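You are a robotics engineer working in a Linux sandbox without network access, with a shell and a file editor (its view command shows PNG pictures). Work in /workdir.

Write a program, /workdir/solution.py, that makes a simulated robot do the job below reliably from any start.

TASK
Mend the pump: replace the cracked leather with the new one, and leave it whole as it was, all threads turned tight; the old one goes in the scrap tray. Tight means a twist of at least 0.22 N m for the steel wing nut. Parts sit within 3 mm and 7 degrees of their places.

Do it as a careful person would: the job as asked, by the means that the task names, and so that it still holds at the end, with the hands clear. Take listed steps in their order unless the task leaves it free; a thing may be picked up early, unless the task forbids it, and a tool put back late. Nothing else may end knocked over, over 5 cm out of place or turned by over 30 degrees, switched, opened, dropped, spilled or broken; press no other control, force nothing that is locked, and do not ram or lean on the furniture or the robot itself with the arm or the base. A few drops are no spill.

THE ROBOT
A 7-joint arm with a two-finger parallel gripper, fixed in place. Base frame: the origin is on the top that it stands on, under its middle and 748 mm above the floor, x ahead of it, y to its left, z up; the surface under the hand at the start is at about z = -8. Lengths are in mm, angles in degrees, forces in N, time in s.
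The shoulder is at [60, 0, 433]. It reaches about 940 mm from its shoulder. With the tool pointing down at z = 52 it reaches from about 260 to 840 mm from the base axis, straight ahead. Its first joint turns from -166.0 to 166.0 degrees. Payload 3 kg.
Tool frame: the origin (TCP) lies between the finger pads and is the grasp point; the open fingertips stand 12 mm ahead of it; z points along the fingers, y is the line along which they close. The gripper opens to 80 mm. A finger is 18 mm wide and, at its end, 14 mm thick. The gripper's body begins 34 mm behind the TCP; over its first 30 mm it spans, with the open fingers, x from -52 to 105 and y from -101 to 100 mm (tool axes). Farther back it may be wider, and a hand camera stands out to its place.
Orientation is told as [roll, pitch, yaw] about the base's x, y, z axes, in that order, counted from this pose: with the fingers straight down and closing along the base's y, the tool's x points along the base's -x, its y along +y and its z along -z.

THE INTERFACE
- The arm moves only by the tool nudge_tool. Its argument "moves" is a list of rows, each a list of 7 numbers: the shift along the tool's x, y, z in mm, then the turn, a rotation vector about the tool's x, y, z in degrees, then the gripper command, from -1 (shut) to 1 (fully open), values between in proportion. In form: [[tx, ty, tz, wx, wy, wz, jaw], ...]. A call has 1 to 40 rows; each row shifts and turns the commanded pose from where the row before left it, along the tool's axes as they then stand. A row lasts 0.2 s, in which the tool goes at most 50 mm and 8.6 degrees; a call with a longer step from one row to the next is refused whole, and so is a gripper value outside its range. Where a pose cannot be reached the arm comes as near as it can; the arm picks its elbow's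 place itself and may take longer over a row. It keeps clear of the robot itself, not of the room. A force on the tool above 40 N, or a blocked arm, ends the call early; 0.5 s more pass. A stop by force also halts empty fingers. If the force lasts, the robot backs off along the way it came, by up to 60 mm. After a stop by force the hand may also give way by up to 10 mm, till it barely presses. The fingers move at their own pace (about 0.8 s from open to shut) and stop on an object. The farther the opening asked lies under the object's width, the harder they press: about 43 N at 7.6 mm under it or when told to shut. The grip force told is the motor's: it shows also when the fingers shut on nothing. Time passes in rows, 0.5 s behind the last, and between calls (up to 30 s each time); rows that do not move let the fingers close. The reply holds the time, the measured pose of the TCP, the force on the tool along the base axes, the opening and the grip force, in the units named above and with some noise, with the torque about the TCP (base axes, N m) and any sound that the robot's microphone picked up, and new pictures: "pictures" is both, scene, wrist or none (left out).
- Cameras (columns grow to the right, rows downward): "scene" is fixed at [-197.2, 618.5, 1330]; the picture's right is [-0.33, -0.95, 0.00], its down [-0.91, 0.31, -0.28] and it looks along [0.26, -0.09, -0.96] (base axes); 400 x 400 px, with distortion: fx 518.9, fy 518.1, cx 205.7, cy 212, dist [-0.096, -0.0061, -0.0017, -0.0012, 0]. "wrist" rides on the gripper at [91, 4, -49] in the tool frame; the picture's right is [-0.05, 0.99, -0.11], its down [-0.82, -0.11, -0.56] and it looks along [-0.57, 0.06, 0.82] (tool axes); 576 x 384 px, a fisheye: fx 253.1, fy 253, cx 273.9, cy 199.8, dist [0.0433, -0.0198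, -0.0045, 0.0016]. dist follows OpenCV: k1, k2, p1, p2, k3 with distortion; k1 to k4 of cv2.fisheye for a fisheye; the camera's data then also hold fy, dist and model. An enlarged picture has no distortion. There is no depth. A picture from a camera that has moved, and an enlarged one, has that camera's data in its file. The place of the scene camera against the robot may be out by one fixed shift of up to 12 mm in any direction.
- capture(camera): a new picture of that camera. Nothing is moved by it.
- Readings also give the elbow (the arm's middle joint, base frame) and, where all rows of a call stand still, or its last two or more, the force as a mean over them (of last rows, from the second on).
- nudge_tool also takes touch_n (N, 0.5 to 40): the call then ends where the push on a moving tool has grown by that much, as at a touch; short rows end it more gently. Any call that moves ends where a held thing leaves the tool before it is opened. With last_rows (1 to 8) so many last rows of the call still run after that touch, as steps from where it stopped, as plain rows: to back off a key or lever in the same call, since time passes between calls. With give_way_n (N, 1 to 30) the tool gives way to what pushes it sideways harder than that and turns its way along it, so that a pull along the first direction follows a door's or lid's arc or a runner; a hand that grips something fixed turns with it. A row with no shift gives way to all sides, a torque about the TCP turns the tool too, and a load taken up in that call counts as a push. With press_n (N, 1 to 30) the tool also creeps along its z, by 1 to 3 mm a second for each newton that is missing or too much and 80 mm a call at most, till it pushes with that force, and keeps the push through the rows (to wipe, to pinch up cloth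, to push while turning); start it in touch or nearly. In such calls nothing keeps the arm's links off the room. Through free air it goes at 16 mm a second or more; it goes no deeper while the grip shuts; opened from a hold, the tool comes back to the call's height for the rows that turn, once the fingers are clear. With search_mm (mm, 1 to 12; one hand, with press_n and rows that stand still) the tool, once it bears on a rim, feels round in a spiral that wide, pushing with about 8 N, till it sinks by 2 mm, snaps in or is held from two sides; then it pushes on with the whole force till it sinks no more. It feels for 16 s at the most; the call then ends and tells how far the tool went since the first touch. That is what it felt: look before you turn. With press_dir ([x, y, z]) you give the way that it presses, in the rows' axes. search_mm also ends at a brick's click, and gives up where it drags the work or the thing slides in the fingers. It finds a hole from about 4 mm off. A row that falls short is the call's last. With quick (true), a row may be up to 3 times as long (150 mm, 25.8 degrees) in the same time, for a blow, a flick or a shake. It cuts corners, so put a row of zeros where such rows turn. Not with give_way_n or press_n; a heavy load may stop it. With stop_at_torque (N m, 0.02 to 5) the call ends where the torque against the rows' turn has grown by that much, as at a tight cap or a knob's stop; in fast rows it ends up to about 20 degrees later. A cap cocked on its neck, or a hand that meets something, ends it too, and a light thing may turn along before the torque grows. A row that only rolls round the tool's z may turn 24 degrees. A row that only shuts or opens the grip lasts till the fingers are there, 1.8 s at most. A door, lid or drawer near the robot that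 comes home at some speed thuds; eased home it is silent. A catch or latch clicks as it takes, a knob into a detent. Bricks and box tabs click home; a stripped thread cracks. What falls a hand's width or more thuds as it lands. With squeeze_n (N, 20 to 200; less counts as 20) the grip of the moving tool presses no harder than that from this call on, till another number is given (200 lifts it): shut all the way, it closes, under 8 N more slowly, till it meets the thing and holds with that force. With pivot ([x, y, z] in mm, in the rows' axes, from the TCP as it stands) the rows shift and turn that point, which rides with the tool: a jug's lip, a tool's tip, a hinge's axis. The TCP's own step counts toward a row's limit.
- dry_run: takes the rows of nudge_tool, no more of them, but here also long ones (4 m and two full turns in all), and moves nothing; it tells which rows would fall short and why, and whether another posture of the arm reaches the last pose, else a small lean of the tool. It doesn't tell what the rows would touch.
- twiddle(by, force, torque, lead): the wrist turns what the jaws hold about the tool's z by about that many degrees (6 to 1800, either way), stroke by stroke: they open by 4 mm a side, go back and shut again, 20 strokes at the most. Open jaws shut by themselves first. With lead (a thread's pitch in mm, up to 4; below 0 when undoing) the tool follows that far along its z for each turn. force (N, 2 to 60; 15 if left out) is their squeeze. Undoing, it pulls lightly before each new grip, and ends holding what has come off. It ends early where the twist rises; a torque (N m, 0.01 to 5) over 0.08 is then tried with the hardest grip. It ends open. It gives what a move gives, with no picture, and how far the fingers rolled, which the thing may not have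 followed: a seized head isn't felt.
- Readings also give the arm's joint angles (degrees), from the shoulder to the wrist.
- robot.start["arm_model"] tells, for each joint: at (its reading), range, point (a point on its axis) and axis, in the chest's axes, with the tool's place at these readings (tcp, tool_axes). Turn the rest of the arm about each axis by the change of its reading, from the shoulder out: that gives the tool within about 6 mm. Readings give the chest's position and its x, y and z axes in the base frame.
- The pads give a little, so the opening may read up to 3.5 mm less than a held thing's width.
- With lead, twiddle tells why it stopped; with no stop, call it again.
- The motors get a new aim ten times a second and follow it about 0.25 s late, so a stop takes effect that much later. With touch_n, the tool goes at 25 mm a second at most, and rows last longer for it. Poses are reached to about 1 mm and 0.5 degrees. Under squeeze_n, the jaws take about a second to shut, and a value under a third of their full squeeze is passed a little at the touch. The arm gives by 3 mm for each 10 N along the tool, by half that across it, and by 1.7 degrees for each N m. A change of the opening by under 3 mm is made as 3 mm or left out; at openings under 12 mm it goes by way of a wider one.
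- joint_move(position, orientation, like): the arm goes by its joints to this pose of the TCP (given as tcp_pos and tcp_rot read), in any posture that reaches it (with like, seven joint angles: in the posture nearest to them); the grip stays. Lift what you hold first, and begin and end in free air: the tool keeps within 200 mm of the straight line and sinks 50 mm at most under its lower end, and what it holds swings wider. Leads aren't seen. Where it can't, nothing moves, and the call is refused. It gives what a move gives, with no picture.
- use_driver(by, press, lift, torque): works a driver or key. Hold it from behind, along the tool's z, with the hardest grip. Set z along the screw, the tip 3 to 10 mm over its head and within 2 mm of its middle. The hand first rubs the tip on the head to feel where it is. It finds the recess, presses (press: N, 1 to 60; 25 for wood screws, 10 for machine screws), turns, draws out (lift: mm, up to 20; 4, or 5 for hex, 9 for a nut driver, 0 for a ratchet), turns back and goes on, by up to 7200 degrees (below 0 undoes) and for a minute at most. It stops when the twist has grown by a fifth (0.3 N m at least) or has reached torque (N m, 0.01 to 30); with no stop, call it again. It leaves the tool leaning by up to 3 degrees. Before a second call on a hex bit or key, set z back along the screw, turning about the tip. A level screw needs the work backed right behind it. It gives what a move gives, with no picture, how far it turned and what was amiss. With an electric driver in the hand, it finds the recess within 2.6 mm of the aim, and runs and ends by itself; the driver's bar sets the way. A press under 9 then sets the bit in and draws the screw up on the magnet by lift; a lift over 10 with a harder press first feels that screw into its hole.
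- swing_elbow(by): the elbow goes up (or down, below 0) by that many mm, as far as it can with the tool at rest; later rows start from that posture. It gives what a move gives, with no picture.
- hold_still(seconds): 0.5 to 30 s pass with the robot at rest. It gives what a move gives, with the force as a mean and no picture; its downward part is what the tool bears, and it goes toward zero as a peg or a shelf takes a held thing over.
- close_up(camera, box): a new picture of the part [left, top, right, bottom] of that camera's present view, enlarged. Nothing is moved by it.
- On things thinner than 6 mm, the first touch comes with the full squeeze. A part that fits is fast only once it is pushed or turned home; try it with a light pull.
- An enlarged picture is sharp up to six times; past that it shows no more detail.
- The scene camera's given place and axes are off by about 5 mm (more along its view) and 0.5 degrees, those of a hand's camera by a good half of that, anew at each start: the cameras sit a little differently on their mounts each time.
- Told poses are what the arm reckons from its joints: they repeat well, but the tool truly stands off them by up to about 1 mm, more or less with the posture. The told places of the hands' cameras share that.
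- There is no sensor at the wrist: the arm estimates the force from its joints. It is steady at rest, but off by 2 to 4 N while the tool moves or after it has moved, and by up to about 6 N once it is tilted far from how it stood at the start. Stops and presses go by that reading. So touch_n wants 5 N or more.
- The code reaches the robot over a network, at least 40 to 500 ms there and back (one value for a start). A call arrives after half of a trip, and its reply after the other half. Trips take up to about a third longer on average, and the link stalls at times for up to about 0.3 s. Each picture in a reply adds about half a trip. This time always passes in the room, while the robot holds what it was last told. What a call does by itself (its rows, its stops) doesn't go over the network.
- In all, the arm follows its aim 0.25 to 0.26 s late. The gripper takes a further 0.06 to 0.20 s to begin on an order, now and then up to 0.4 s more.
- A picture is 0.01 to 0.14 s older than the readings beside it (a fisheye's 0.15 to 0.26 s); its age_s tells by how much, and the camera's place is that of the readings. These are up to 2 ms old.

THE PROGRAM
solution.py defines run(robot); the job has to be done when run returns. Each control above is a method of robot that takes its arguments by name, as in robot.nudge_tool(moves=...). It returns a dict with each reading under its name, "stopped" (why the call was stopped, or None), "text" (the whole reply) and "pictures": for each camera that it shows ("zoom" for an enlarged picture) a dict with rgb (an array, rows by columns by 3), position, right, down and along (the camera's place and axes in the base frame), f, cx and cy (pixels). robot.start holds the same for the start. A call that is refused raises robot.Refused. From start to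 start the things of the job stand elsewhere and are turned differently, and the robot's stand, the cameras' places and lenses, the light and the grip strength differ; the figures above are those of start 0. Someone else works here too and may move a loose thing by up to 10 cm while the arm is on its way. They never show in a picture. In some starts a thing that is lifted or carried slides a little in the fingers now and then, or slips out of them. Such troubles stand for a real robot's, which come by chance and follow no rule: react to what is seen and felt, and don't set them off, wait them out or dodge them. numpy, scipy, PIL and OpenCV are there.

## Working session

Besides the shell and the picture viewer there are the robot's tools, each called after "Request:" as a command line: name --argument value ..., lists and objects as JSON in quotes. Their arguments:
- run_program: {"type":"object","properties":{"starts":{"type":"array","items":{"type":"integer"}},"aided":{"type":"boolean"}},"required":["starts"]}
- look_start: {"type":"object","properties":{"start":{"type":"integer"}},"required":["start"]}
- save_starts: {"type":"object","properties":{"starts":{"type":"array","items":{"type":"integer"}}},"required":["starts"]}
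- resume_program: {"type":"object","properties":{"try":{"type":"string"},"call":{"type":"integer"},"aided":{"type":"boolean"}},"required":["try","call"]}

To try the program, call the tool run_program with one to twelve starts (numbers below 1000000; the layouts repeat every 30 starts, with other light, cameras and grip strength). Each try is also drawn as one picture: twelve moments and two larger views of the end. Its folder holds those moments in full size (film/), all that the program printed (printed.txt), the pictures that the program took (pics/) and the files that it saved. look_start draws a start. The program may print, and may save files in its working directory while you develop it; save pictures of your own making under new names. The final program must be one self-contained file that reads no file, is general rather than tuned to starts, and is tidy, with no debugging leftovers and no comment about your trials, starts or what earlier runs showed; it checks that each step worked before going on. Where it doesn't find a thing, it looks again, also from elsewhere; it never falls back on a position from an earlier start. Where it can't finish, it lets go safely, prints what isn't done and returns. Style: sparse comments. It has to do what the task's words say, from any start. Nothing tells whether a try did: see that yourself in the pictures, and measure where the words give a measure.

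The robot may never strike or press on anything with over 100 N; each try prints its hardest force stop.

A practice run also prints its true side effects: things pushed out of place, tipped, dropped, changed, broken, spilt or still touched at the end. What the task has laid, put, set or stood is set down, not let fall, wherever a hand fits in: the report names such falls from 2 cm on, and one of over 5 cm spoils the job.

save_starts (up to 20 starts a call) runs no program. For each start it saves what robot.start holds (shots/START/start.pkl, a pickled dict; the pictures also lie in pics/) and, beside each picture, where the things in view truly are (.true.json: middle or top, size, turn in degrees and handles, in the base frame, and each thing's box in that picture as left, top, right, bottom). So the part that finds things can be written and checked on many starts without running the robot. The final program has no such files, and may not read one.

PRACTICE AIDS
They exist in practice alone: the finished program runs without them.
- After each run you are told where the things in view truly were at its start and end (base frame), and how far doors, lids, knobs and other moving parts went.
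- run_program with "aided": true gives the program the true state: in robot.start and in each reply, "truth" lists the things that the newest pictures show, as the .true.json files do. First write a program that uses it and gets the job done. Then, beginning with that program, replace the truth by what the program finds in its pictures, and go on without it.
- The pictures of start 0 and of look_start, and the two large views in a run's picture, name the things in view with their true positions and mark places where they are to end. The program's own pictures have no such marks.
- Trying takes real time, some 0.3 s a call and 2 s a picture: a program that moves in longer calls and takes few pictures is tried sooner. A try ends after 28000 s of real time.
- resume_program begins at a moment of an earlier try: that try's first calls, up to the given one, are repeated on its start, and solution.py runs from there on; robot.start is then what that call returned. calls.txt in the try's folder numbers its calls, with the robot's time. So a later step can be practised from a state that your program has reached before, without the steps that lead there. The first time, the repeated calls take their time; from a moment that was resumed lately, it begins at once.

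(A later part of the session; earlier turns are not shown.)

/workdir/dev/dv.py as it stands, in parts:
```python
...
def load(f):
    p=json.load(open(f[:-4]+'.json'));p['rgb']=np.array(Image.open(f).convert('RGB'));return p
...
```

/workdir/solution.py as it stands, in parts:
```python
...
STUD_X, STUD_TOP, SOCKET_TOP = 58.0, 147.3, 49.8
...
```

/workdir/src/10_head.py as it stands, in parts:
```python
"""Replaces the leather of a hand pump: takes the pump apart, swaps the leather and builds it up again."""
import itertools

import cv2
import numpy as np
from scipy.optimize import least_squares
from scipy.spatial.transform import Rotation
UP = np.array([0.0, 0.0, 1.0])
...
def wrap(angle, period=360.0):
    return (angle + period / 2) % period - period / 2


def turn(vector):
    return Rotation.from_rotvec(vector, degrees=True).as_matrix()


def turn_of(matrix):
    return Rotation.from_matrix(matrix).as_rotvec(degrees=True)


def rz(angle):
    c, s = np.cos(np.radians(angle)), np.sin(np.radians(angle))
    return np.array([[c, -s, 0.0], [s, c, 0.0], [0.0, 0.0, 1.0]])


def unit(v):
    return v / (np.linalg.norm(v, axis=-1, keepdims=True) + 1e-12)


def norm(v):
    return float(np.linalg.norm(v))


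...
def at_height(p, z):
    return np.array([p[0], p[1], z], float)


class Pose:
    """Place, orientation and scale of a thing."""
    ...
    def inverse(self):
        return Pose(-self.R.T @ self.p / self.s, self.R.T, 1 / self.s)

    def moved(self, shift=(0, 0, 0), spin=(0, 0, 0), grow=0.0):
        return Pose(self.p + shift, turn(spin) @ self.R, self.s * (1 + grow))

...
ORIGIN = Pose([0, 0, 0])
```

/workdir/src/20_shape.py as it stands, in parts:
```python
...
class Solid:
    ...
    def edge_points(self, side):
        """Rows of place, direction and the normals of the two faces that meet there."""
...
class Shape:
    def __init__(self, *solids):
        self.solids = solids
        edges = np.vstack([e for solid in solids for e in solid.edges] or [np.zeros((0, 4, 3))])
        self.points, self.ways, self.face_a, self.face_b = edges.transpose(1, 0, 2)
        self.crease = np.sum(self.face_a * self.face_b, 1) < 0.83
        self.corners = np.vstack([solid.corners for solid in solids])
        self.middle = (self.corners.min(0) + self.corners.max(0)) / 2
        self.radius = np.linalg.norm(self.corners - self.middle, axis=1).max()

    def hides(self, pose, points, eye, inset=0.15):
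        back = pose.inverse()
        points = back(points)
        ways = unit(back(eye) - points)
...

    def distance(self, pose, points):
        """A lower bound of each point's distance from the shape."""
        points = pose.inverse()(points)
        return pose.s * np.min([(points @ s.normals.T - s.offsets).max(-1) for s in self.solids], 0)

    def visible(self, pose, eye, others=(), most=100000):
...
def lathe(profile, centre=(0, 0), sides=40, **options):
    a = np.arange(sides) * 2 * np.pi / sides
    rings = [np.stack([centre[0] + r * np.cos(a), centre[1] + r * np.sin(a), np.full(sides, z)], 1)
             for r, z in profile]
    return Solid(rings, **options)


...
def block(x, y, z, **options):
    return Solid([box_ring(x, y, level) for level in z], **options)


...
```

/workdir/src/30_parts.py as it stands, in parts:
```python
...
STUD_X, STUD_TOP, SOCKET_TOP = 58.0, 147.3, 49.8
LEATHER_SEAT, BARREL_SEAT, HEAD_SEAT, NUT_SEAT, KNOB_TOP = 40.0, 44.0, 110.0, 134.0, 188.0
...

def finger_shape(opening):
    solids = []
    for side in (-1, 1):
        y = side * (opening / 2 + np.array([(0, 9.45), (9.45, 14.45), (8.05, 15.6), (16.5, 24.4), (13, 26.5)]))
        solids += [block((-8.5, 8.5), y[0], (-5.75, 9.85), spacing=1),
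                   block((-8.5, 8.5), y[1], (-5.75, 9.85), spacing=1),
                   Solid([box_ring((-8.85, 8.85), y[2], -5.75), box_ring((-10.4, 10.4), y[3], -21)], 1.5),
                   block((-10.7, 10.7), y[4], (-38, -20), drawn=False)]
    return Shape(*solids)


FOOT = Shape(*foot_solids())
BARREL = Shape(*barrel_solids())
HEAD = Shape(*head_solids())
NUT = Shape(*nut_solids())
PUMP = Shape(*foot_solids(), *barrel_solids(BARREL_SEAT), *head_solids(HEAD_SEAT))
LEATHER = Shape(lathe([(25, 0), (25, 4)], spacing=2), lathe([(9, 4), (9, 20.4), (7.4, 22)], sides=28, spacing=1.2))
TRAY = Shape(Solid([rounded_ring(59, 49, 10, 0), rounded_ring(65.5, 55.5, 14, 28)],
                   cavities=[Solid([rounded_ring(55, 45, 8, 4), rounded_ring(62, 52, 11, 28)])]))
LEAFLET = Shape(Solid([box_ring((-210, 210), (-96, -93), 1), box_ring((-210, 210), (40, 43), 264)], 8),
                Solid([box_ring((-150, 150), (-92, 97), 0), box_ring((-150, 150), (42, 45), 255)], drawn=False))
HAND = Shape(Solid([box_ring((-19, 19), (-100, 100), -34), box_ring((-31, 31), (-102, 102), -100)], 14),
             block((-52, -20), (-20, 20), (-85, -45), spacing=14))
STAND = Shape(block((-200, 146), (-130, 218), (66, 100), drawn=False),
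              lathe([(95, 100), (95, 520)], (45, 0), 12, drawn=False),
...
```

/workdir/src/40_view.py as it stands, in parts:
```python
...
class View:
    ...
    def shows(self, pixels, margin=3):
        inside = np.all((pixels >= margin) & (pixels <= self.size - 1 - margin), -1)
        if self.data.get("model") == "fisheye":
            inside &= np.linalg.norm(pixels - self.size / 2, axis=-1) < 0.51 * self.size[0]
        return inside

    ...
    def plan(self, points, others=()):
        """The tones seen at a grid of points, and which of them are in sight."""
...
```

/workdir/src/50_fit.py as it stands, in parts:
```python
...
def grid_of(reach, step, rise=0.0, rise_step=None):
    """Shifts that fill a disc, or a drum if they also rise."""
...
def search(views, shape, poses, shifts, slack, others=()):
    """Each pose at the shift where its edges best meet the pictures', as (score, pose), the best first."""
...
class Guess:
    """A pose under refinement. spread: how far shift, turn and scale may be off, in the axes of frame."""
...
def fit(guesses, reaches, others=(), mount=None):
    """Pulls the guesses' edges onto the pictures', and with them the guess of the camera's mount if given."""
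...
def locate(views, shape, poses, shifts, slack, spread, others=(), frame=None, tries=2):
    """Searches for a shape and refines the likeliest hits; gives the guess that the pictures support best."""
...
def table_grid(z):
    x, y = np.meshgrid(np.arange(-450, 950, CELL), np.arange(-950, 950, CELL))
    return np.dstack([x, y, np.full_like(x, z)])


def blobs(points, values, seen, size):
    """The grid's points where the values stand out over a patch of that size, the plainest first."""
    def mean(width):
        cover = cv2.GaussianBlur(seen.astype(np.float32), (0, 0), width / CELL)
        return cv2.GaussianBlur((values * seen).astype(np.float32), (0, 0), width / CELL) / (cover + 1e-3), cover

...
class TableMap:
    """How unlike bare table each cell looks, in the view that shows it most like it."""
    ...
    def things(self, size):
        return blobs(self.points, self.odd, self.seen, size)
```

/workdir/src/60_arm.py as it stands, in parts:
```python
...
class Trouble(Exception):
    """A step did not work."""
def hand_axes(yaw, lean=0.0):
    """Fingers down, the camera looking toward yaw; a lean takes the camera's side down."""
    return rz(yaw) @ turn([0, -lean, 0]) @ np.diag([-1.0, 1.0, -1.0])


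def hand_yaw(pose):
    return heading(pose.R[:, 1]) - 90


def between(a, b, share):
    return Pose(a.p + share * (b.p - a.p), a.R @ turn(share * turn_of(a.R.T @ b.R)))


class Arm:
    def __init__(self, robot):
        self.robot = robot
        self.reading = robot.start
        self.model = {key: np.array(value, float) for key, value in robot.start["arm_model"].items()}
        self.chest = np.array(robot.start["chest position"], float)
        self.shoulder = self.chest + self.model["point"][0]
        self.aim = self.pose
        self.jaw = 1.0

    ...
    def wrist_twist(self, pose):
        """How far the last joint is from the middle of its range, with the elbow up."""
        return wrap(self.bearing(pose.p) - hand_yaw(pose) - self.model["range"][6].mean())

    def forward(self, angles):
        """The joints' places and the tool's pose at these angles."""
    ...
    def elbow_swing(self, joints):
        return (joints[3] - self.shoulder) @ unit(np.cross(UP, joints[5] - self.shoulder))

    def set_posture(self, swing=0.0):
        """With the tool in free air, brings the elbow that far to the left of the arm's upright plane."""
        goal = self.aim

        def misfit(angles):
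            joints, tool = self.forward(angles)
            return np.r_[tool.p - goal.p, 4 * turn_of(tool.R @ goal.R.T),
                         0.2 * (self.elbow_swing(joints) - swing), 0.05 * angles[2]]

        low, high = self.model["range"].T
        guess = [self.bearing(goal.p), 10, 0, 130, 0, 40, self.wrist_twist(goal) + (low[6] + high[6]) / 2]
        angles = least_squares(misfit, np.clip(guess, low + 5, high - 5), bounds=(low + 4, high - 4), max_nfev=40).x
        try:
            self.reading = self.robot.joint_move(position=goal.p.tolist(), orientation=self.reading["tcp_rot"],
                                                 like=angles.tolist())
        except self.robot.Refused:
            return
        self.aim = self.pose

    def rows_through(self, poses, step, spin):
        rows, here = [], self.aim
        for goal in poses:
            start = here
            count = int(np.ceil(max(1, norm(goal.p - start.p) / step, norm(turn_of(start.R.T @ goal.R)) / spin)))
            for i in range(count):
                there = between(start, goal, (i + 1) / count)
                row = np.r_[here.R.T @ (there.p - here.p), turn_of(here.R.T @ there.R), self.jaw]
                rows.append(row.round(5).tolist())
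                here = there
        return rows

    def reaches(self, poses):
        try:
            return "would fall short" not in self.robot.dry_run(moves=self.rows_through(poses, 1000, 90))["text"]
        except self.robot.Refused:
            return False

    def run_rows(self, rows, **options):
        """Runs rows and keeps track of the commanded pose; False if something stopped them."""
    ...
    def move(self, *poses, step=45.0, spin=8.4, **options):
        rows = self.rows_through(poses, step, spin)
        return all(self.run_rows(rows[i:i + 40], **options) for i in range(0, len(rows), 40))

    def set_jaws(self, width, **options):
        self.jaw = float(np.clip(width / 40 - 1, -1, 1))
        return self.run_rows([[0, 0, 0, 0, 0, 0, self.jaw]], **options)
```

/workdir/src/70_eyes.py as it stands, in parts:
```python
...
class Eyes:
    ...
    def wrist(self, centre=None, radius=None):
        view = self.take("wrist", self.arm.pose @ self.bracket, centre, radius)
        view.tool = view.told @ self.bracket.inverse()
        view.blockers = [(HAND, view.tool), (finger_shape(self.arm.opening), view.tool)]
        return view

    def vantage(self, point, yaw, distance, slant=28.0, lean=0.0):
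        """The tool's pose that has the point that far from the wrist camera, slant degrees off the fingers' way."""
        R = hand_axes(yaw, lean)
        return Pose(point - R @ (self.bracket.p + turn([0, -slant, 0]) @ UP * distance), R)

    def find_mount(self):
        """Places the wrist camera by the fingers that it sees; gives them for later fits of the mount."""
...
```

View /workdir/v/a.png

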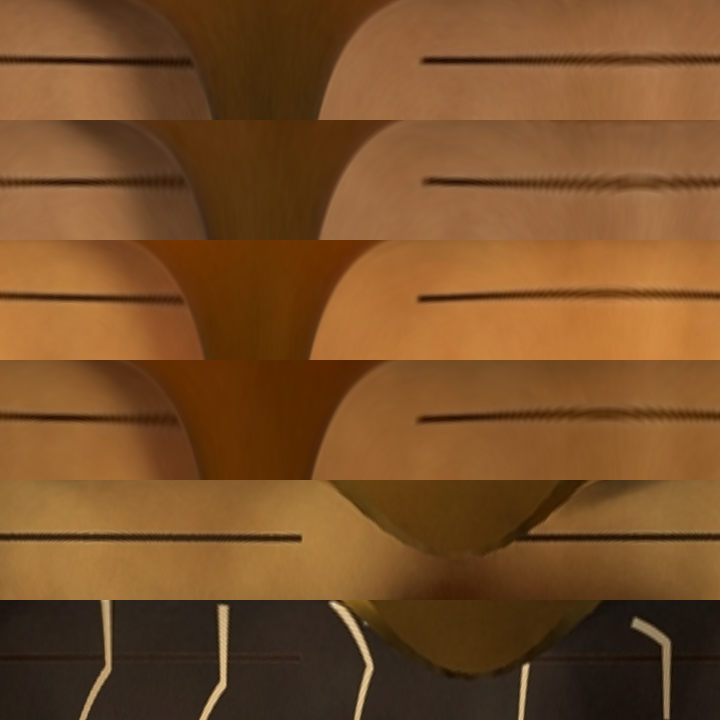

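```bash
cd /workdir && python3 - <<'E'
import re
def sub(f,a,b):
    t=open(f).read();assert t.count(a)==1,(f,a,t.count(a));open(f,'w').write(t.replace(a,b))
sub('src/10_head.py','import itertools\n','import functools\nimport itertools\n')
sub('src/10_head.py','from scipy.optimize','from scipy.ndimage import maximum_filter1d, uniform_filter1d\nfrom scipy.optimize')
sub('src/40_view.py','pixels - self.size / 2, axis=-1) < 0.51 * self.size[0]','pixels - self.centre, axis=-1) < 1.11 * self.focal[0]')
sub('src/20_shape.py','''        self.radius = np.linalg.norm(self.corners - self.middle, axis=1).max()

    def hides(self, pose''','''        self.radius = np.linalg.norm(self.corners - self.middle, axis=1).max()
        probes = np.vstack([self.corners, *[solid.edge_points(1)[:, 0] for solid in solids]])
        self.probes = probes[np.unique(probes // np.clip(self.radius / 12, 4, 15), axis=0, return_index=True)[1]]

    def hides(self, pose''')
sub('src/20_shape.py','''    def distance(self, pose, points):
        """A lower bound of each point's distance from the shape."""
        points = pose.inverse()(points)
        return pose.s * np.min([(points @ s.normals.T - s.offsets).max(-1) for s in self.solids], 0)
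''','''    def distance(self, pose, points, least):
        """A lower bound of how near the points come to the shape, if that is nearer than least."""
        points = pose.inverse()(points)
        for solid in self.solids:
            near = points[np.linalg.norm(points - solid.middle, axis=1) < solid.radius + least / pose.s]
            if len(near):
                least = min(least, pose.s * (near @ solid.normals.T - solid.offsets).max(1).min())
        return least
''')
sub('src/30_parts.py','def finger_shape(opening):','@functools.lru_cache(None)\ndef finger_shape(opening):')
sub('src/30_parts.py','''LEATHER = Shape(lathe([(25, 0), (25, 4)], spacing=2), lathe([(9, 4), (9, 20.4), (7.4, 22)], sides=28, spacing=1.2))''',
'''WEIGHT = Shape(lathe([(9, 4), (9, 20.4), (7.4, 22)], sides=28, spacing=1.2))
LEATHER = Shape(lathe([(25, 0), (25, 4)], spacing=2), *WEIGHT.solids)''')
sub('src/30_parts.py','STAND = Shape(','''WRIST = Shape(*HAND.solids, block((75, 130), (-20, 26), (-95, -38)), block((20, 100), (-15, 20), (-115, -65)),
              lathe([(46, -105), (46, -260)], sides=12))
STAND = Shape(''')
sub('src/60_arm.py','''    def rows_through(''','''    def sweep(self, goal):
        """Poses from here to the goal: round the robot's column, and turning the way that the wrist can."""
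        def polar(pose):
            return np.array([self.bearing(pose.p), norm((pose.p - self.shoulder)[:2]), pose.p[2], self.wrist_twist(pose)])

        start, end = np.r_[polar(self.aim), 0], np.r_[polar(goal), 1]
        stops = [start, end]
        if abs(end[0] - start[0]) > 8 or abs(end[3] - start[3]) > 25:
            stops[1:1] = [np.r_[stop[0], max(stop[1], 340), stop[2:]] for stop in stops]
        leans = [Pose(pose.p, rz(-hand_yaw(pose)) @ pose.R) for pose in (self.aim, goal)]
        tipping = norm(turn_of(leans[0].R.T @ leans[1].R))
        poses = [self.aim]
        for a, b in zip(stops, stops[1:]):
            swing, out, rise, twist, share = b - a
            length = norm([np.radians(swing) * max(a[1], b[1]), out, rise])
            count = int(np.ceil(max(length / 35, np.hypot(swing - twist, share * tipping) / 8.3)))
            for bearing, radius, z, twist, share in np.linspace(a, b, count + 1)[1:]:
                R = rz(bearing - twist - self.mid_twist) @ between(*leans, share).R
                poses.append(Pose(at_height(self.shoulder + rz(bearing) @ [radius, 0, 0], z), R))
        return poses

    def rows_through(''')
sub('src/60_arm.py','''        self.aim = self.pose
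        self.jaw = 1.0''','''        self.mid_twist = self.model["range"][6].mean()
        self.aim = self.pose
        self.jaw = 1.0''')
sub('src/60_arm.py','hand_yaw(pose) - self.model["range"][6].mean())','hand_yaw(pose) - self.mid_twist)')
sub('src/60_arm.py','self.wrist_twist(goal) + (low[6] + high[6]) / 2]','self.wrist_twist(goal) + self.mid_twist]')
sub('src/60_arm.py','''    def set_posture(self, swing=0.0):
        """With the tool in free air, brings the elbow that far to the left of the arm's upright plane."""
        goal = self.aim
''','''    def raise_elbow(self):
        """With the tool in free air, brings the elbow back into the arm's upright plane."""
        if abs(self.elbow_swing(self.forward(np.array(self.reading["joint angles"]))[0])) < 30:
            return
        goal = self.aim
''')
sub('src/60_arm.py','0.2 * (self.elbow_swing(joints) - swing)','0.2 * self.elbow_swing(joints)')
sub('src/60_arm.py','''            return "would fall short" not in self.robot.dry_run(moves=self.rows_through(poses, 1000, 90))["text"]''',
'''            rows = self.rows_through(poses[::-1][::1 + len(poses) // 36][::-1], 1000, 90)
            return "would fall short" not in self.robot.dry_run(moves=rows)["text"]''')
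sub('src/60_arm.py','''    def set_jaws(''','''    def settle(self, goal):
        """Moves a short way and takes up what the joints' friction leaves over."""
        self.move(goal, step=10)
        for _ in range(2):
            if norm((self.pose.p - goal.p)[:2]) > 0.3:
                self.aim = Pose(self.pose.p, self.aim.R)
                self.move(goal, step=10)

    def set_jaws(''')
E
cat >> src/50_fit.py <<'E'
def turn_by_cut(views, pose):
    """The leather's pose turned so that the gap in its ring-shaped cut lies toward its y; None if that is hidden."""
    angles, radii = np.radians(np.arange(360)), np.arange(12.75, 19, 0.25)[:, None]
    ring = pose(np.dstack(np.broadcast_arrays(radii * np.cos(angles), radii * np.sin(angles), 4.0)))
    evidence = np.zeros(360)
    for view in views:
        tones, seen = view.plan(ring, [(WEIGHT, pose)])
        light, seen = tones.mean(2), seen[len(radii) // 2]
        line = (np.minimum(light[:-12], light[12:]) - light[6:-6]).max(0)
        if seen.sum() > 150 and np.median(line[seen]) > 0.05:
            evidence += seen * (np.clip(line / np.median(line[seen]), 0, 0.7) - 0.35)
    gap = uniform_filter1d(evidence, 58, mode="wrap")
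    return pose.moved(spin=pose.R[:, 2] * wrap(gap.argmin() - 90)) if gap.min() < -0.04 else None


E
cat > src/75_bench.py <<'E'
# ---------------------------------------------------------------- what stands where

class Thing:
    """pinch: the height at which the pads take it; width: how wide it is there; period: 0 if it is round."""

    def __init__(self, name, shape, pinch=0.0, width=0.0, period=360):
        self.name, self.shape, self.pinch, self.width, self.period = name, shape, pinch, width, period
        self.carrier = self.offset = None

    @property
    def pose(self):
        return self.carrier.pose @ self.offset if self.carrier else self.offset

    @property
    def middle(self):
        return self.pose(self.shape.middle)

    def set(self, pose, carrier=None):
        self.carrier, self.offset = carrier, carrier.pose.inverse() @ pose if carrier else pose


class Bench:
    def __init__(self):
        self.foot = Thing("pump's foot", FOOT)
        self.barrel = Thing("barrel", BARREL, 66, 50, 0)
        self.head = Thing("pump's head", HEAD, 63, 28)
        self.nuts = [Thing(f"{which} wing nut", NUT, 8, 18, 180) for which in ("first", "second")]
        self.old = Thing("cracked leather", LEATHER, 17, 18, 0)
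        self.new = Thing("new leather", LEATHER, 17, 18, 0)
        self.tray = Thing("scrap tray", TRAY, period=180)
        self.leaflet = Thing("leaflet", LEAFLET)
        self.things = [self.foot, self.barrel, self.head, *self.nuts, self.old, self.new, self.tray, self.leaflet]
        self.seats = {self.old: Pose([0, 0, LEATHER_SEAT]), self.new: Pose([0, 0, LEATHER_SEAT]),
                      self.barrel: Pose([0, 0, BARREL_SEAT]), self.head: Pose([0, 0, HEAD_SEAT]),
                      self.nuts[0]: Pose([STUD_X, 0, NUT_SEAT]), self.nuts[1]: Pose([-STUD_X, 0, NUT_SEAT])}
        self.table = None

    @property
    def level(self):
        return self.foot.pose.p[2] if self.foot.pose else 0.0

    def seat(self, thing):
        return self.foot.pose @ self.seats[thing]

    def around(self, *left_out):
        return [(thing.shape, thing.pose) for thing in self.things if thing.pose and thing not in left_out]

    def clearance(self, shape, pose, others, enough):
        """How far a shape keeps from the table and the others, up to enough."""
        probes = pose(shape.probes)
        least = min(enough, probes[:, 2].min() - self.level)
        for other, place in others:
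            if norm(pose(shape.middle) - place(other.middle)) < pose.s * shape.radius + place.s * other.radius + least:
                least = shape.distance(pose, place(other.probes), other.distance(place, probes, least))
        return least

    def free_spots(self, room, near):
        """Places of bare table that keep that much room from all things, the nearest first."""
        spots = self.table.points[::3, ::3][self.table.room[::3, ::3] >= min(room, 60)]
        for shape, pose in self.around(self.leaflet):
            spots = spots[np.linalg.norm((spots - pose(shape.middle))[:, :2], axis=1) > room + 0.85 * shape.radius]
        return spots[np.argsort(np.linalg.norm(spots - near, axis=1))]


E
cat > src/80_worker.py <<'E'
# ---------------------------------------------------------------- looking, taking and putting

class Lost(Trouble):
    """A thing is not where it was thought to be."""


class Worker:
    MARGIN, CEILING, LEAST_SUPPORT = 15.0, 420.0, 0.3

    def __init__(self, robot):
        self.arm = Arm(robot)
        self.eyes = Eyes(robot, self.arm)
        self.bench = Bench()
        self.load = None

    def clear_height(self, tool, others):
        """The least height from this pose up at which the hand and its load are well clear of the others."""
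        bodies = [(finger_shape(round(self.arm.opening)), ORIGIN), (WRIST, ORIGIN)]
        if self.load:
            bodies.insert(0, (self.load.shape, self.load.offset))
        while tool.p[2] < self.CEILING and any(
                self.bench.clearance(shape, tool @ offset, others, self.MARGIN) < self.MARGIN for shape, offset in bodies):
            tool = tool.moved(10 * UP)
        return tool.p[2]

    def route(self, goal):
        way, others = self.arm.sweep(goal), self.bench.around(self.load)
        z = np.array([self.clear_height(pose, others) for pose in way])
        z = np.maximum(z, maximum_filter1d(z * (z > [pose.p[2] for pose in way]), 3))
        z = np.minimum(np.maximum.accumulate(z), np.maximum.accumulate(z[::-1])[::-1])
        return [*[Pose(at_height(pose.p, height), pose.R) for pose, height in zip(way, z)], goal]

    def can_go(self, goal, *onward):
        return self.arm.reaches([*self.route(goal), *onward])

    def go(self, goal):
        if not self.arm.move(*self.route(goal), step=50):
            self.feel_load()
            raise Trouble("the hand met something on its way")
        if norm(self.arm.pose.p - goal.p) > 6:
            raise Trouble("the arm does not reach")

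    def rise(self):
        """Goes up into free air and straightens the arm."""
        out = (self.arm.aim.p - self.arm.shoulder) * [1, 1, 0]
        place = self.arm.shoulder + unit(out) * np.clip(norm(out), 380, 640)
        self.go(Pose(at_height(place, self.bench.level + 310), hand_axes(hand_yaw(self.arm.aim))))
        self.arm.raise_elbow()

    def visit(self, point, distance, turns):
        """Brings the camera before a point, the hand turned by the first of the turns that the arm can do."""
        yaw = hand_yaw(self.arm.aim)
        for lean, change in itertools.product((0, 20), turns):
            goal = self.eyes.vantage(point, yaw + change, distance, lean=lean)
            goal.p[2] = self.clear_height(goal, self.bench.around(self.load))
            if abs(self.arm.wrist_twist(goal)) < 150 and self.can_go(goal):
                return self.go(goal)
        raise Trouble("the arm finds no place to look from")

    def look(self, thing, reach=8.0):
        return self.eyes.wrist(thing.middle, thing.shape.radius + reach)

    def spot(self, thing, views, reach=8.0, turns=(0,), rise=0.0):
        """Places a standing thing anew near where it is thought to be; False if it is not there."""
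        slack = max(0.9, reach / 20, thing.shape.radius / 90)
        poses = [thing.pose.moved(spin=UP * angle) for angle in (turns if thing.period else (0,))]
        spread = [3, 3, max(0.3, rise / 2), 0.2, 0.2, 5 if thing.period else 0, 0]
        guess = locate(views, thing.shape, poses, grid_of(reach, 1.1 * slack, rise), slack, spread,
                       [(STAND, ORIGIN), *self.bench.around(thing)])
        if guess.support > self.LEAST_SUPPORT:
            thing.set(guess.pose, thing.carrier)
        return guess.support > self.LEAST_SUPPORT

    def confirm(self, thing, **options):
        if not self.spot(thing, [self.look(thing)], **options):
            raise Lost(thing)

    def grasps(self, thing, target, lean):
        """Tool poses that take the thing and that leave room to put it at the target, the roomiest first."""
        others = [(STAND, ORIGIN), *self.bench.around(thing)]
        fingers, rated = finger_shape(round(self.open_width(thing))), []
        for angle in range(0, 360, 180 if thing.shape is NUT else 6):
            R = hand_axes(thing.pose.yaw + angle, lean)
            tool = Pose(thing.pose([0, 0, thing.pinch - lean / 15]) - 6 * R[:, 2], R)
            ends = [tool, target @ thing.pose.inverse() @ tool] if target else [tool]
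            twist = max(abs(self.arm.wrist_twist(end)) for end in ends)
            body = [self.bench.clearance(WRIST, end, others, 25) for end in ends]
            tips = min(self.bench.clearance(fingers, end, others, 8) for end in ends)
            if twist < 155 and min(body) > 2.5 and tips > 0:
                change = abs(self.arm.wrist_twist(tool) - self.arm.wrist_twist(self.arm.aim))
                rated.append((min(*body, 14) + sum(body) / 20 + tips - (twist + change) / 150, tool))
        return [tool for _, tool in sorted(rated, key=lambda pair: -pair[0])]

    @staticmethod
    def open_width(thing):
        return thing.width * thing.pose.s + 11

    def hover(self, tool):
        """The pose from which the hand goes straight to this one."""
        back = tool @ Pose([0, 0, -45])
        return Pose(at_height(back.p, self.clear_height(back, self.bench.around(self.load))), back.R)

    def plan_grasp(self, thing, target, leans=(0,)):
        for lean in leans:
            for tool in self.grasps(thing, target, lean)[:7:3]:
                if self.can_go(self.hover(tool), tool):
                    return thing.pose.inverse() @ tool
        return None

    def take(self, thing, grasp):
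        self.arm.set_jaws(self.open_width(thing))
        self.go(self.hover(thing.pose @ grasp))
        self.confirm(thing, turns=(-6, 0, 6))
        tool = thing.pose @ grasp
        self.arm.move(tool.moved(tool.R[:, 2] * ((self.arm.aim.p - tool.p) @ tool.R[:, 2])))
        if not self.arm.move(tool, touch_n=8) and norm(self.arm.pose.p - tool.p) > 2.5:
            self.arm.move(self.hover(tool))
            raise Lost(thing)
        self.arm.set_jaws(0, squeeze_n=60)
        self.load = thing
        thing.set(thing.pose, self.arm)
        self.feel_load()

    def let_go(self, carrier=None):
        thing, self.load = self.load, None
        thing.set(thing.pose, carrier)
        self.arm.set_jaws(self.open_width(thing))
        self.arm.move(self.hover(self.arm.aim), step=15)

    def feel_load(self):
        thing = self.load
        if thing and not -6 < self.arm.opening - thing.width * thing.pose.s < 4:
            self.let_go()
            raise Lost(thing)

    def see_load(self):
        """Measures how the load sits in the fingers; gives the picture."""
        self.feel_load()
        thing, view = self.load, self.look(self.load, 14)
        poses = [view.tool @ Pose([0, 0, 0], turn([0, tip, 0])) @ thing.offset for tip in (0, -5, 5)]
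        shifts = np.array(list(itertools.product(range(-3, 4), (-1, 0, 1), range(-2, 9)))) @ view.tool.R.T
        spread = [1.5, 1, 1.5, 1.5, 4, 5 if thing.period else 0, 0]
        guess = locate([view], thing.shape, poses, shifts, 0.9, spread, self.bench.around(thing), view.tool)
        if guess.support > self.LEAST_SUPPORT:
            thing.set(guess.pose, self.arm)
        return view

    def tool_for(self, target):
        return target @ self.load.offset.inverse()

    def lower(self, target, slow=8.0):
        """Lowers the load until it bears; gives how far over the target that is."""
        tool = self.tool_for(target)
        if self.arm.aim.p[2] < tool.p[2] + slow + 2 or self.arm.move(tool.moved(slow * UP), touch_n=8):
            self.arm.move(tool.moved(-4 * UP), step=1.2, touch_n=6)
        self.feel_load()
        return self.arm.pose.p[2] - tool.p[2]

    def lift(self, height):
        """Draws the load straight up; False if something holds it."""
        free = self.arm.move(self.arm.aim.moved(height * UP), step=2.5, touch_n=10)
        self.feel_load()
        return free

    def set_down(self, target):
        self.go(self.tool_for(target).moved(30 * UP))
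        self.see_load()
        self.arm.move(self.tool_for(target).moved(20 * UP))
        if abs(self.lower(target)) > 3.5:
            raise Trouble(f"the {self.load.name} does not come to rest")
        self.let_go()

    def park(self, room):
        """Sets the load down on bare table."""
        pose, others = self.load.pose, [(STAND, ORIGIN), *self.bench.around(self.load)]
        for spot in self.bench.free_spots(room, self.bench.foot.pose([0, -150, 0])):
            target = Pose(spot, rz(pose.yaw), pose.s)
            tool = self.tool_for(target)
            if (370 < norm((spot - self.arm.shoulder)[:2]) < 680 and abs(self.arm.wrist_twist(tool)) < 158
                    and self.bench.clearance(WRIST, tool, others, 12) > 5 and self.can_go(tool)):
                return self.set_down(target)
        raise Trouble(f"there is no room for the {self.load.name}")

    def insert(self, depth):
        """Puts the load into its seat in the pump, which it enters by that depth."""
        thing, bench = self.load, self.bench
        self.go(self.hover(self.tool_for(bench.seat(thing).moved(max(0, depth - 25) * UP))))
        self.confirm(bench.foot, turns=(-2, 0, 2))
        for aside in [(0, 0, 0), (0, 0, 0), *[rz(angle) @ [1.0, 0, 0] for angle in range(0, 360, 72)]]:
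            mouth = bench.seat(thing).moved((depth + 5) * UP)
            self.arm.move(Pose(at_height(self.tool_for(mouth).p, self.arm.aim.p[2]), self.tool_for(mouth).R))
            self.arm.move(self.tool_for(mouth), touch_n=8)
            self.spot(bench.foot, [self.see_load()], reach=2)
            target = bench.seat(thing).moved(aside)
            self.arm.settle(self.tool_for(target.moved((depth + 3) * UP)))
            if self.lower(target, depth + 3) < 1.5:
                return self.let_go(bench.foot)
            self.arm.move(Pose(at_height(self.arm.aim.p, self.tool_for(mouth).p[2]), self.arm.aim.R), step=5)
        raise Trouble(f"the {thing.name} does not go into its place")


E
cat > src/90_job.py <<'E'
# ---------------------------------------------------------------- the job

class Repair(Worker):
    PITCH, THREAD, BACKLASH = 1.3, 7.0, 35.0

    def find_pump(self):
        """Finds the pump in the scene, then measures it from four sides; gives the wide pictures taken there."""
        arm, eyes, bench = self.arm, self.eyes, self.bench
        scene = eyes.lenses["scene"]
        points = table_grid(28.0)
        tones, seen = scene.plan(points, [(STAND, ORIGIN)])
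        places = [p for p in blobs(points, tones[..., 2] - tones[..., 0], seen, 150) if 330 < norm(p) < 680][:6]
        poses = [Pose(at_height(p, -5), rz(yaw), s) for p in places for yaw in range(0, 180, 6) for s in (0.96, 1.04)]
        score, pose = search([scene], PUMP, poses, grid_of(68, 4), 3.5)[0]
        arm.set_jaws(40)
        arm.move(Pose(at_height(arm.aim.p, max(arm.aim.p[2], 340)), arm.aim.R))
        middle, wide, close = pose([0, 0, 90]), [], []
        for side in (-90, 0, 90, 180):
            self.go(eyes.vantage(middle, arm.bearing(middle) + side, 300))
            wide.append(eyes.wrist())
            close.append(eyes.wrist(middle, 140))
        fingers = eyes.find_mount()
        for view in close:
            view.camera = view.told @ eyes.mounts["wrist"]
        spread = [5, 5, 5, 0.05, 0.05, 2, 0.03]
        poses = [Pose(pose.p, rz(pose.yaw + yaw), s) for yaw in range(-4, 5, 2) for s in np.linspace(0.93, 1.07, 5)]
        pose = locate(close[:2], PUMP, poses, grid_of(30, 2.5, 5, 5), 2.2, spread, tries=3).pose
        pump = locate(close, PUMP, [pose, pose.moved(spin=180 * UP)], grid_of(2, 1), 1.3, spread)
        mount = Guess(None, eyes.mounts["wrist"], wide + close + fingers.views, [2, 2, 2, 0.3, 0.3, 0.3, 0])
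        fit([pump, fingers], [2, 1.5, 1, 1, 0.7, 0.5], mount=mount)
        if pump.support < self.LEAST_SUPPORT:
            raise Trouble("the pump is not to be found")
        eyes.mounts["wrist"] = mount.pose
        bench.foot.set(pump.pose)
        for thing in (bench.old, bench.barrel, bench.head, *bench.nuts):
            thing.set(bench.seat(thing), bench.foot)
        return wide

    def survey(self):
        bench = self.bench
        views = self.find_pump()
        pump, others = bench.foot.pose, [(STAND, ORIGIN), (PUMP, bench.foot.pose)]
        bench.table = TableMap(views, pump.p)
        poses = [Pose(pump.p + pump.R @ [x, y, 0], rz(pump.yaw + yaw))
                 for x in (-180, -60, 60, 180) for y in (200, 310) for yaw in range(-44, 45, 4)]
        bench.leaflet.set(locate(views, LEAFLET, poses, grid_of(84, 7), 6, [10, 10, 0, 0, 0, 4, 0], others).pose)
        places = bench.table.things(125)[:6]
        poses = [Pose(p + 9 * UP, pump.R, pump.s) for p in places]
        bench.new.set(locate(views, LEATHER, poses, grid_of(50, 2), 2, [3, 3, 1, 0, 0, 0, 0], others).pose)
        places = [p for p in [*places, pump([-210, -60, 0]), pump([-210, 60, 0])] if norm(p - bench.new.pose.p) > 110]
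        poses = [Pose(p, rz(yaw), s) for p in places for yaw in range(0, 180, 8) for s in (0.96, 1.04)]
        bench.tray.set(locate(views, TRAY, poses, grid_of(60, 4), 3.5, [5, 5, 0, 0, 0, 5, 0.04], others).pose)

    def stroke(self, nut, way, spin=20.0):
        """Turns a nut by up to half a turn, the open fingers against its wings; False if it stops them."""
        arm, pose = self.arm, nut.pose
        last = arm.bearing(pose.p) - arm.mid_twist + way * 115
        sweep = 85 + (way * (last - pose.yaw) - 85) % 180
        low = max(self.bench.foot.pose([0, 0, KNOB_TOP])[2] - 31, pose([0, 0, 11.6])[2] + 13.5)
        start = Pose(at_height(pose.p, low), hand_axes(last - way * sweep))
        over = Pose(pose([0, 0, 22]) + 15 * UP, start.R)
        if norm(arm.aim.p - over.p) > 5:
            self.go(over)
        else:
            arm.roll(arm.wrist_twist(arm.aim) - arm.wrist_twist(over))
        if not arm.move(over, start, touch_n=8):
            arm.move(over)
            raise Lost(nut)
        free = arm.roll(way * sweep, spin, stop_at_torque=1.2 if way > 0 else 0.4)
        turned = arm.wrist_twist(start) - arm.wrist_twist(arm.pose) - way * self.BACKLASH
        nut.set(pose.moved(UP * self.PITCH * turned / 360, UP * turned), nut.carrier)
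        eased = Pose(start.p, hand_axes(hand_yaw(arm.pose) - way * 16))
        arm.move(eased, Pose(over.p, eased.R))
        return free

    def see_nut(self, nut, turns=(-20, -10, 0, 10, 20)):
        """Looks at a nut on its stud; gives how far it is from its seat."""
        self.arm.set_jaws(20 * nut.pose.s, squeeze_n=20)
        yaw = min((self.bench.foot.pose.yaw + side for side in (-90, 90)),
                  key=lambda yaw: abs(self.arm.wrist_twist(Pose(nut.pose.p, hand_axes(yaw)))))
        self.go(Pose(self.bench.seat(nut).p + 65 * UP, hand_axes(yaw)))
        self.confirm(nut, turns=turns, reach=3, rise=1)
        return nut.pose.p[2] - self.bench.seat(nut).p[2]

    def undo(self, nut):
        bench = self.bench
        self.see_nut(nut, range(0, 180, 10))
        self.stroke(nut, 1, 8)
        for _ in range(11):
            self.stroke(nut, 1)
        self.see_nut(nut)


def run(robot):
    Repair(robot).survey()
E
python3 - <<'E'
f='/workdir/src/60_arm.py';t=open(f).read()
t=t.replace('''    def settle(self''','''    def roll(self, angle, spin=23.5, **options):
        """Turns the upright hand counter-clockwise, as seen from above."""
        count = int(abs(angle) / spin) + 1
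        rows = [[0, 0, 0, 0, 0, -float(angle) / count, self.jaw]] * count
        return all(self.run_rows(rows[i:i + 40], **options) for i in range(0, count, 40))

    def settle(self''')
open(f,'w').write(t)
E
head -c 1500 runs/020_start0/printed.txt; python3 -c "
import json
for c in('scene',):
    for t in json.load(open('/workdir/shots/9/pics/000_%s.true.json'%c))['things']:print(str(t)[:330])"
```

```text
look t 12.3 p [140.7, 500.4, 292.5] r [0.1, 0.0, -14.4] F [-0.4, -0.7, 0.1] T [0.15, 0.01, -0.01] o 40.0 g 0.0 q [73, 5, 8, 135, -1, 40, 96] []
look t 16.9 p [178.9, 445.7, 292.4] r [0.0, -0.3, 75.4] F [-0.6, 0.5, 0.4] T [-0.09, -0.1, 0.01] o 40.0 g 0.1 q [66, -2, 9, 144, 1, 38, -1] []
fingers 0.7373740655813701 [ 3.41 -1.59  0.5 ] [-0.07  0.   -0.08]
look t 22.3 p [233.2, 483.8, 291.9] r [-0.1, -0.1, 165.5] F [-0.3, -0.3, 1.0] T [0.01, -0.07, 0.01] o 40.0 g 0.1 q [67, 6, 3, 134, 0, 40, -95] []
look t 26.9 p [194.8, 539.1, 292.3] r [0.0, -0.1, -104.3] F [-0.9, -0.6, -0.4] T [0.01, -0.16, 0.02] o 40.0 g 0.1 q [65, 12, 11, 125, -4, 43, -177] []
coarse 0.4360773668337359 [ 0.62 -0.38 -2.92] 0.16656116271069266 1.146225864953152 1.6650917530059814
bundle 0.4844346130459711 [ 0.17  0.49 -0.49] 0.3003196570809621 -0.07210649430797389 [ 2.92 -1.84  0.46] [-0.21  0.26 -0.17] 1.8049287796020508
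parts [(0.42, [0.0, -0.0, -0.0], np.float64(0.9274)), (0.54, [0.03, -0.03, 109.98], np.float64(0.927)), (0.43, [0.06, -0.05, 43.99], np.float64(0.9274))] [ 2.89 -1.86  0.49] [-0.21  0.27 -0.19] [ 0.01  0.01 -0.   -0.02  0.    0.01  0.  ]
{'name': 'hand pump foot', 'centre': [73.0, -569.0, 70.0], 'size': [193.0, 159.0, 158.0], 'yaw': 126.0, 'tilt': 0, 'foot_top_z': [-9.0, 149.0], 'box': [154, 179, 249, 283]}
{'name': 'new leather', 'centre': [-58.0, -284.0, 12.0], 'size': [54.0, 54.0, 24.0], 'yaw': 128.0, 'tilt': 0, 'foot_top_z': [0.0, 24.0], 'box': [276, 185, 296, 199]}
{'name': 'brass pump barrel', 'centre': [85.0, -560.0, 81.0], 'size': [54.0, 54.0, 86.0], 'yaw': 126.0, 'tilt': 0, 'foot_top_z': [38.0, 124.0], 'box': [191, 206, 215, 239]}
{'name': 'blue pump head', 'centre': [101.0, -548.0, 151.0], 'size': [159.0, 97.0, 84.0], 'yaw': 126.0, 'tilt': 0, 'foot_top_z': [109.0, 193.0], 'box': [168, 172, 235, 225]}
{'name': 'steel wing nut', 'centre': [121.0, -610.0, 147.0], 'size': [45.0, 19.0, 24.0], 'yaw': 126.0, 'tilt': 0, 'foot_top_z': [135.0, 159.0], 'box': [176, 197, 191, 215]}
{'name': 'steel wing nut', 'centre': [48.0, -509.0, 147.0], 'size': [45.0, 19.0, 24.0], 'yaw': 126.0, 'tilt': 0, 'foot_top_z': [135.0, 159.0], 'box': [213, 171, 227, 187]}
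{'name': 'scrap', 'top': [264.0, -738.0, -5.0], 'size': [116.0, 99.0], 'yaw': 152.0}
```

```bash
cd /workdir && python3 - <<'E'
f='src/90_job.py';t=open(f).read()
t=t[:t.index('    def stroke(')]+'''    def stroke(self, nut, most, spin):
        """Turns a nut as far as the wrist goes, the open fingers against its wings; False if it stops them."""
        arm, pose, way = self.arm, nut.pose, np.sign(most)
        last = arm.bearing(pose.p) - arm.mid_twist + way * 120
        room = 90 + (way * (last - pose.yaw) - 90) % 180
        low = max(self.bench.foot.pose([0, 0, KNOB_TOP])[2] - 31, pose([0, 0, 11.6])[2] + 13.5)
        start = Pose(at_height(pose.p, low), hand_axes(last - way * room))
        over = Pose(pose([0, 0, 22]) + 15 * UP, start.R)
        if norm(arm.aim.p - over.p) > 5:
            self.go(over)
        else:
            arm.roll(arm.wrist_twist(arm.aim) - arm.wrist_twist(over))
        if not arm.move(start, touch_n=8):
            arm.move(over)
            raise Lost(nut)
        free = arm.roll(way * min(room, abs(most) + self.BACKLASH), spin, stop_at_torque=1.2 if way > 0 else 0.4)
        turned = arm.wrist_twist(start) - arm.wrist_twist(arm.pose) - way * self.BACKLASH
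        nut.set(pose.moved(UP * self.PITCH * turned / 360, UP * turned), nut.carrier)
        eased = hand_axes(hand_yaw(arm.pose) - way * 16)
        arm.move(Pose(start.p, eased), Pose(over.p, eased))
        return turned, free

    def turn_nut(self, nut, angle, spin=20.0):
        """Turns a nut counter-clockwise by that angle, stroke by stroke; False if it stops short."""
        way, free = np.sign(angle), True
        while free and way * angle > 4:
            turned, free = self.stroke(nut, angle, spin)
            angle -= turned
        return free

    def see_nut(self, nut):
        """Looks at a nut on its stud; gives how far it is from its seat."""
        self.arm.set_jaws(20 * nut.pose.s, squeeze_n=20)
        seat = self.bench.seat(nut)
        views = [Pose(seat.p + 75 * UP, hand_axes(seat.yaw + side)) for side in (-90, 90)]
        self.go(min(views, key=lambda tool: abs(self.arm.wrist_twist(tool))))
        self.confirm(nut, turns=range(-90, 90, 10), reach=3, rise=2)
        return nut.pose.p[2] - seat.p[2]

    def undo(self, nut):
        self.see_nut(nut)
        self.turn_nut(nut, 40, 6)
        for _ in range(8):
            left = self.THREAD * nut.pose.s - self.see_nut(nut)
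            if left < 0.8 and abs(wrap(nut.offset.yaw, 180)) < 20:
                self.take(nut, self.plan_grasp(nut, None))
                if self.lift(4, 6) and self.lift(8, 8):
                    return self.park(35)
                self.let_go(self.bench.foot)
            half_turns = max(1, np.ceil(2 * left / self.PITCH))
            self.turn_nut(nut, 180 * half_turns - wrap(nut.offset.yaw, 180))
        raise Trouble(f"the {nut.name} does not come off")

    def tighten(self, nut):
        for _ in range(8):
            left = self.see_nut(nut)
            if left > 2.0:
                self.turn_nut(nut, -min(720, 360 * (left - 1.2) / self.PITCH))
            elif not self.turn_nut(nut, -720, 4):
                return
        raise Trouble(f"the {nut.name} does not get tight")

    def remove(self, thing, target=None):
        self.rise()
        self.take(thing, self.plan_grasp(thing, target))
        self.lift(26 if thing is self.bench.head else 14, 15)

    def fit_part(self, thing, depth, rest=0.0):
        self.rise()
        self.take(thing, self.plan_grasp(thing, self.bench.seat(thing).moved(rest * UP)))
        self.insert(depth * thing.pose.s, rest * thing.pose.s)

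    def see_cut(self):
        new, views = self.bench.new, []
        self.rise()
        for turns in ((0, 45, -45, 90, -90, 135, -135, 180), (90, -90, 60, -60, 135, -135), (60, -60, 120, -120, 30)):
            self.visit(new.middle, 250, turns)
            views.append(self.look(new, 15))
            if not self.spot(new, views, 12, rise=2 * (len(views) > 1)):
                raise Lost(new)
            pose = turn_by_cut(views, new.pose)
            if pose and len(views) > 1:
                return new.set(pose)

    def mend(self):
        bench = self.bench
        self.survey()
        for nut in bench.nuts:
            self.rise()
            self.undo(nut)
        self.remove(bench.head)
        self.park(85)
        self.remove(bench.barrel)
        self.park(60)
        self.remove(bench.old)
        self.go(Pose(bench.tray.pose.p + 130 * UP, self.arm.aim.R))
        self.confirm(bench.tray)
        self.set_down(Pose(bench.tray.pose([0, 0, 4]), bench.old.pose.R, bench.old.pose.s))
        self.see_cut()
        self.rise()
        if not self.plan_grasp(bench.new, bench.seat(bench.new)):
            self.take(bench.new, self.plan_grasp(bench.new, None, (0, 12, 22, 30)))
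            self.park(90)
            self.see_cut()
        self.fit_part(bench.new, SOCKET_TOP - LEATHER_SEAT)
        self.fit_part(bench.barrel, SOCKET_TOP - BARREL_SEAT)
        self.fit_part(bench.head, STUD_TOP - HEAD_SEAT - 14)
        for nut in bench.nuts:
            self.fit_part(nut, STUD_TOP - NUT_SEAT, self.THREAD)
            self.tighten(nut)
        self.rise()


def run(robot):
    Repair(robot).mend()
'''
open(f,'w').write(t)
def sub(f,a,b):
    t=open(f).read();assert t.count(a)==1,(f,a,t.count(a));open(f,'w').write(t.replace(a,b))
f='src/80_worker.py'
sub(f,'def lift(self, height):','def lift(self, height, pull):')
sub(f,'step=2.5, touch_n=10)','step=pull / 6, touch_n=pull)')
sub(f,'def insert(self, depth):','def insert(self, depth, rest):')
sub(f,'if self.lower(target, depth + 3) < 1.5:','if self.lower(target.moved(rest * UP), depth + 3) < 1.5:')
E
cat > dev/spy.py <<'E'


import pickle,time,traceback
np.set_printoptions(precision=1,suppress=True,linewidth=200)
LOG=open('log.txt','w');REC=[];DEPTH=[0]
def L(*a): print(' '*DEPTH[0]+' '.join(str(x) for x in a),file=LOG);LOG.flush()
class Spy:
    def __init__(s,r): s.r=r;s.start=r.start;s.Refused=r.Refused;s.n=0;s.truth=r.start.get('truth') or [];s.t0=time.time();s.clock=0
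    def __getattr__(s,name):
        f=getattr(s.r,name)
        def call(**k):
            s.n+=1
            try:r=f(**k)
            except s.Refused as e: L('#',s.n,name,'REFUSED',str(e)[:200]);raise
            for p in (r.get('pictures') or {}).values():p['n']=s.n;s.truth=r.get('truth') or []
            if 'tcp_pos' in r:
                s.clock=r['clock']
                ex=['touch' if "row's line" in l else l[:220] for l in r['text'].split('\n') if not l.startswith(('clock','tcp_','force:','wrist_torque','opening','grip_force','joint angles','elbow','chest','joints allow','stops so far','mean force'))]
                L('#',s.n,name[:5],len(k.get('moves',[])),{a:b for a,b in k.items() if a not in('moves','position','orientation','like')} or '','t',r['clock'],r['tcp_pos'],r['tcp_rot'],'F',r['force'],'Tz',r['wrist_torque'][2],'o',r['opening'],'g',r['grip_force'],*ex)
            elif name=='dry_run' and 'short' in r['text']:L('#',s.n,'dry',r['text'][:150].replace('\n',' '))
            return r
        return call
NAMES={id(FOOT):'hand pump foot',id(PUMP):'hand pump foot',id(BARREL):'brass pump barrel',id(HEAD):'blue pump head',id(NUT):'steel wing nut',id(LEATHER):'leather',id(TRAY):'scrap',id(LEAFLET):'leaflet'}
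SH={id(v):k for k,v in list(globals().items()) if isinstance(v,Shape)}
def err(shape,pose):
    m=pose((FOOT if shape is PUMP else shape).middle)
    c=[t for t in SPY.truth if NAMES.get(id(shape),'?') in t['name']]
    if not c:return 'at %s yaw %.0f'%(m,pose.yaw)
    t=min(c,key=lambda t:norm(m-t.get('centre',t.get('top'))))
    return 'err %s yaw %.1f tilt %.1f/%s'%(m-t.get('centre',t.get('top')),wrap(pose.yaw-t['yaw'],180 if shape in(NUT,TRAY) else 360),pose.tilt,t.get('tilt'))
P3=lambda p:p and (p.p,p.R,p.s)
_locate=locate
def locate(views,shape,poses,shifts,slack,spread,others=(),frame=None,**k):
    t=time.process_time();g=_locate(views,shape,poses,shifts,slack,spread,others,frame,**k)
    L('LOC',len(REC),SH.get(id(shape)),'held' if frame else 'free',[v.data.get('n') for v in views],'sup %.2f'%g.support,err(shape,g.pose),'cpu %.1f'%(time.process_time()-t))
    REC.append(dict(views=[({a:b for a,b in v.data.items() if a!='rgb'},P3(v.camera),P3(v.tool)) for v in views],o=JOB.arm.opening,shape=SH.get(id(shape)),poses=[P3(p) for p in poses],shifts=shifts.astype(np.float32),slack=slack,spread=spread,others=[(SH.get(id(s)),P3(p)) for s,p in others],frame=P3(frame),pose=P3(g.pose),support=g.support,truth=SPY.truth))
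    return g
def traced(cls,name):
    f=cls.__dict__[name]
    def g(self,*a,**k):
        L('>',name,*[x.name if isinstance(x,Thing) else round(x,1) for x in a if isinstance(x,(Thing,int,float))]);DEPTH[0]+=1
        try:
            r=f(self,*a,**k)
            if isinstance(r,(bool,float,tuple,np.bool_)):L('=',r)
            return r
        except Trouble as e:
            if not hasattr(e,'told'):e.told=1;L('!!',type(e).__name__,*[getattr(x,'name',x) for x in e.args])
            raise
        finally:DEPTH[0]-=1
    setattr(cls,name,g)
for c in(Worker,Repair):
    for n,f in list(c.__dict__.items()):
        if type(f).__name__=='function' and n not in('__init__','clear_height','route','can_go','go','look','hover','tool_for','feel_load','grasps','spot','confirm','stroke'):traced(c,n)
_init=Worker.__init__
def init(self,robot):
    global JOB
    JOB=self;_init(self,robot)
Worker.__init__=init
_run=run
def run(robot):
    global SPY
    SPY=Spy(robot)
    try:_run(SPY)
    except Exception:
        L(traceback.format_exc());print(traceback.format_exc()[-150:])
    L('END real %.0f cpu %.0f clock %.0f calls %d'%(time.time()-SPY.t0,time.process_time(),SPY.clock,SPY.n))
    pickle.dump(REC,open('rec.pkl','wb'))
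E
cat > build.sh <<'E'
#!/bin/bash
cd /workdir; cat src/*.py "$@" > /tmp/sol.py && python3 -m py_compile /tmp/sol.py && cp /tmp/sol.py solution.py && (cd /tmp && python3 -c "import sol" ) && wc solution.py
E
chmod +x build.sh; ./build.sh dev/spy.py; df -h /workdir | tail -1; python3 -m pyflakes solution.py 2>&1 | head
```

```text
 1270  6750 62008 solution.py
/dev/vda        252G  2.1G   80G   3% /
python3.13: No module named pyflakes
```

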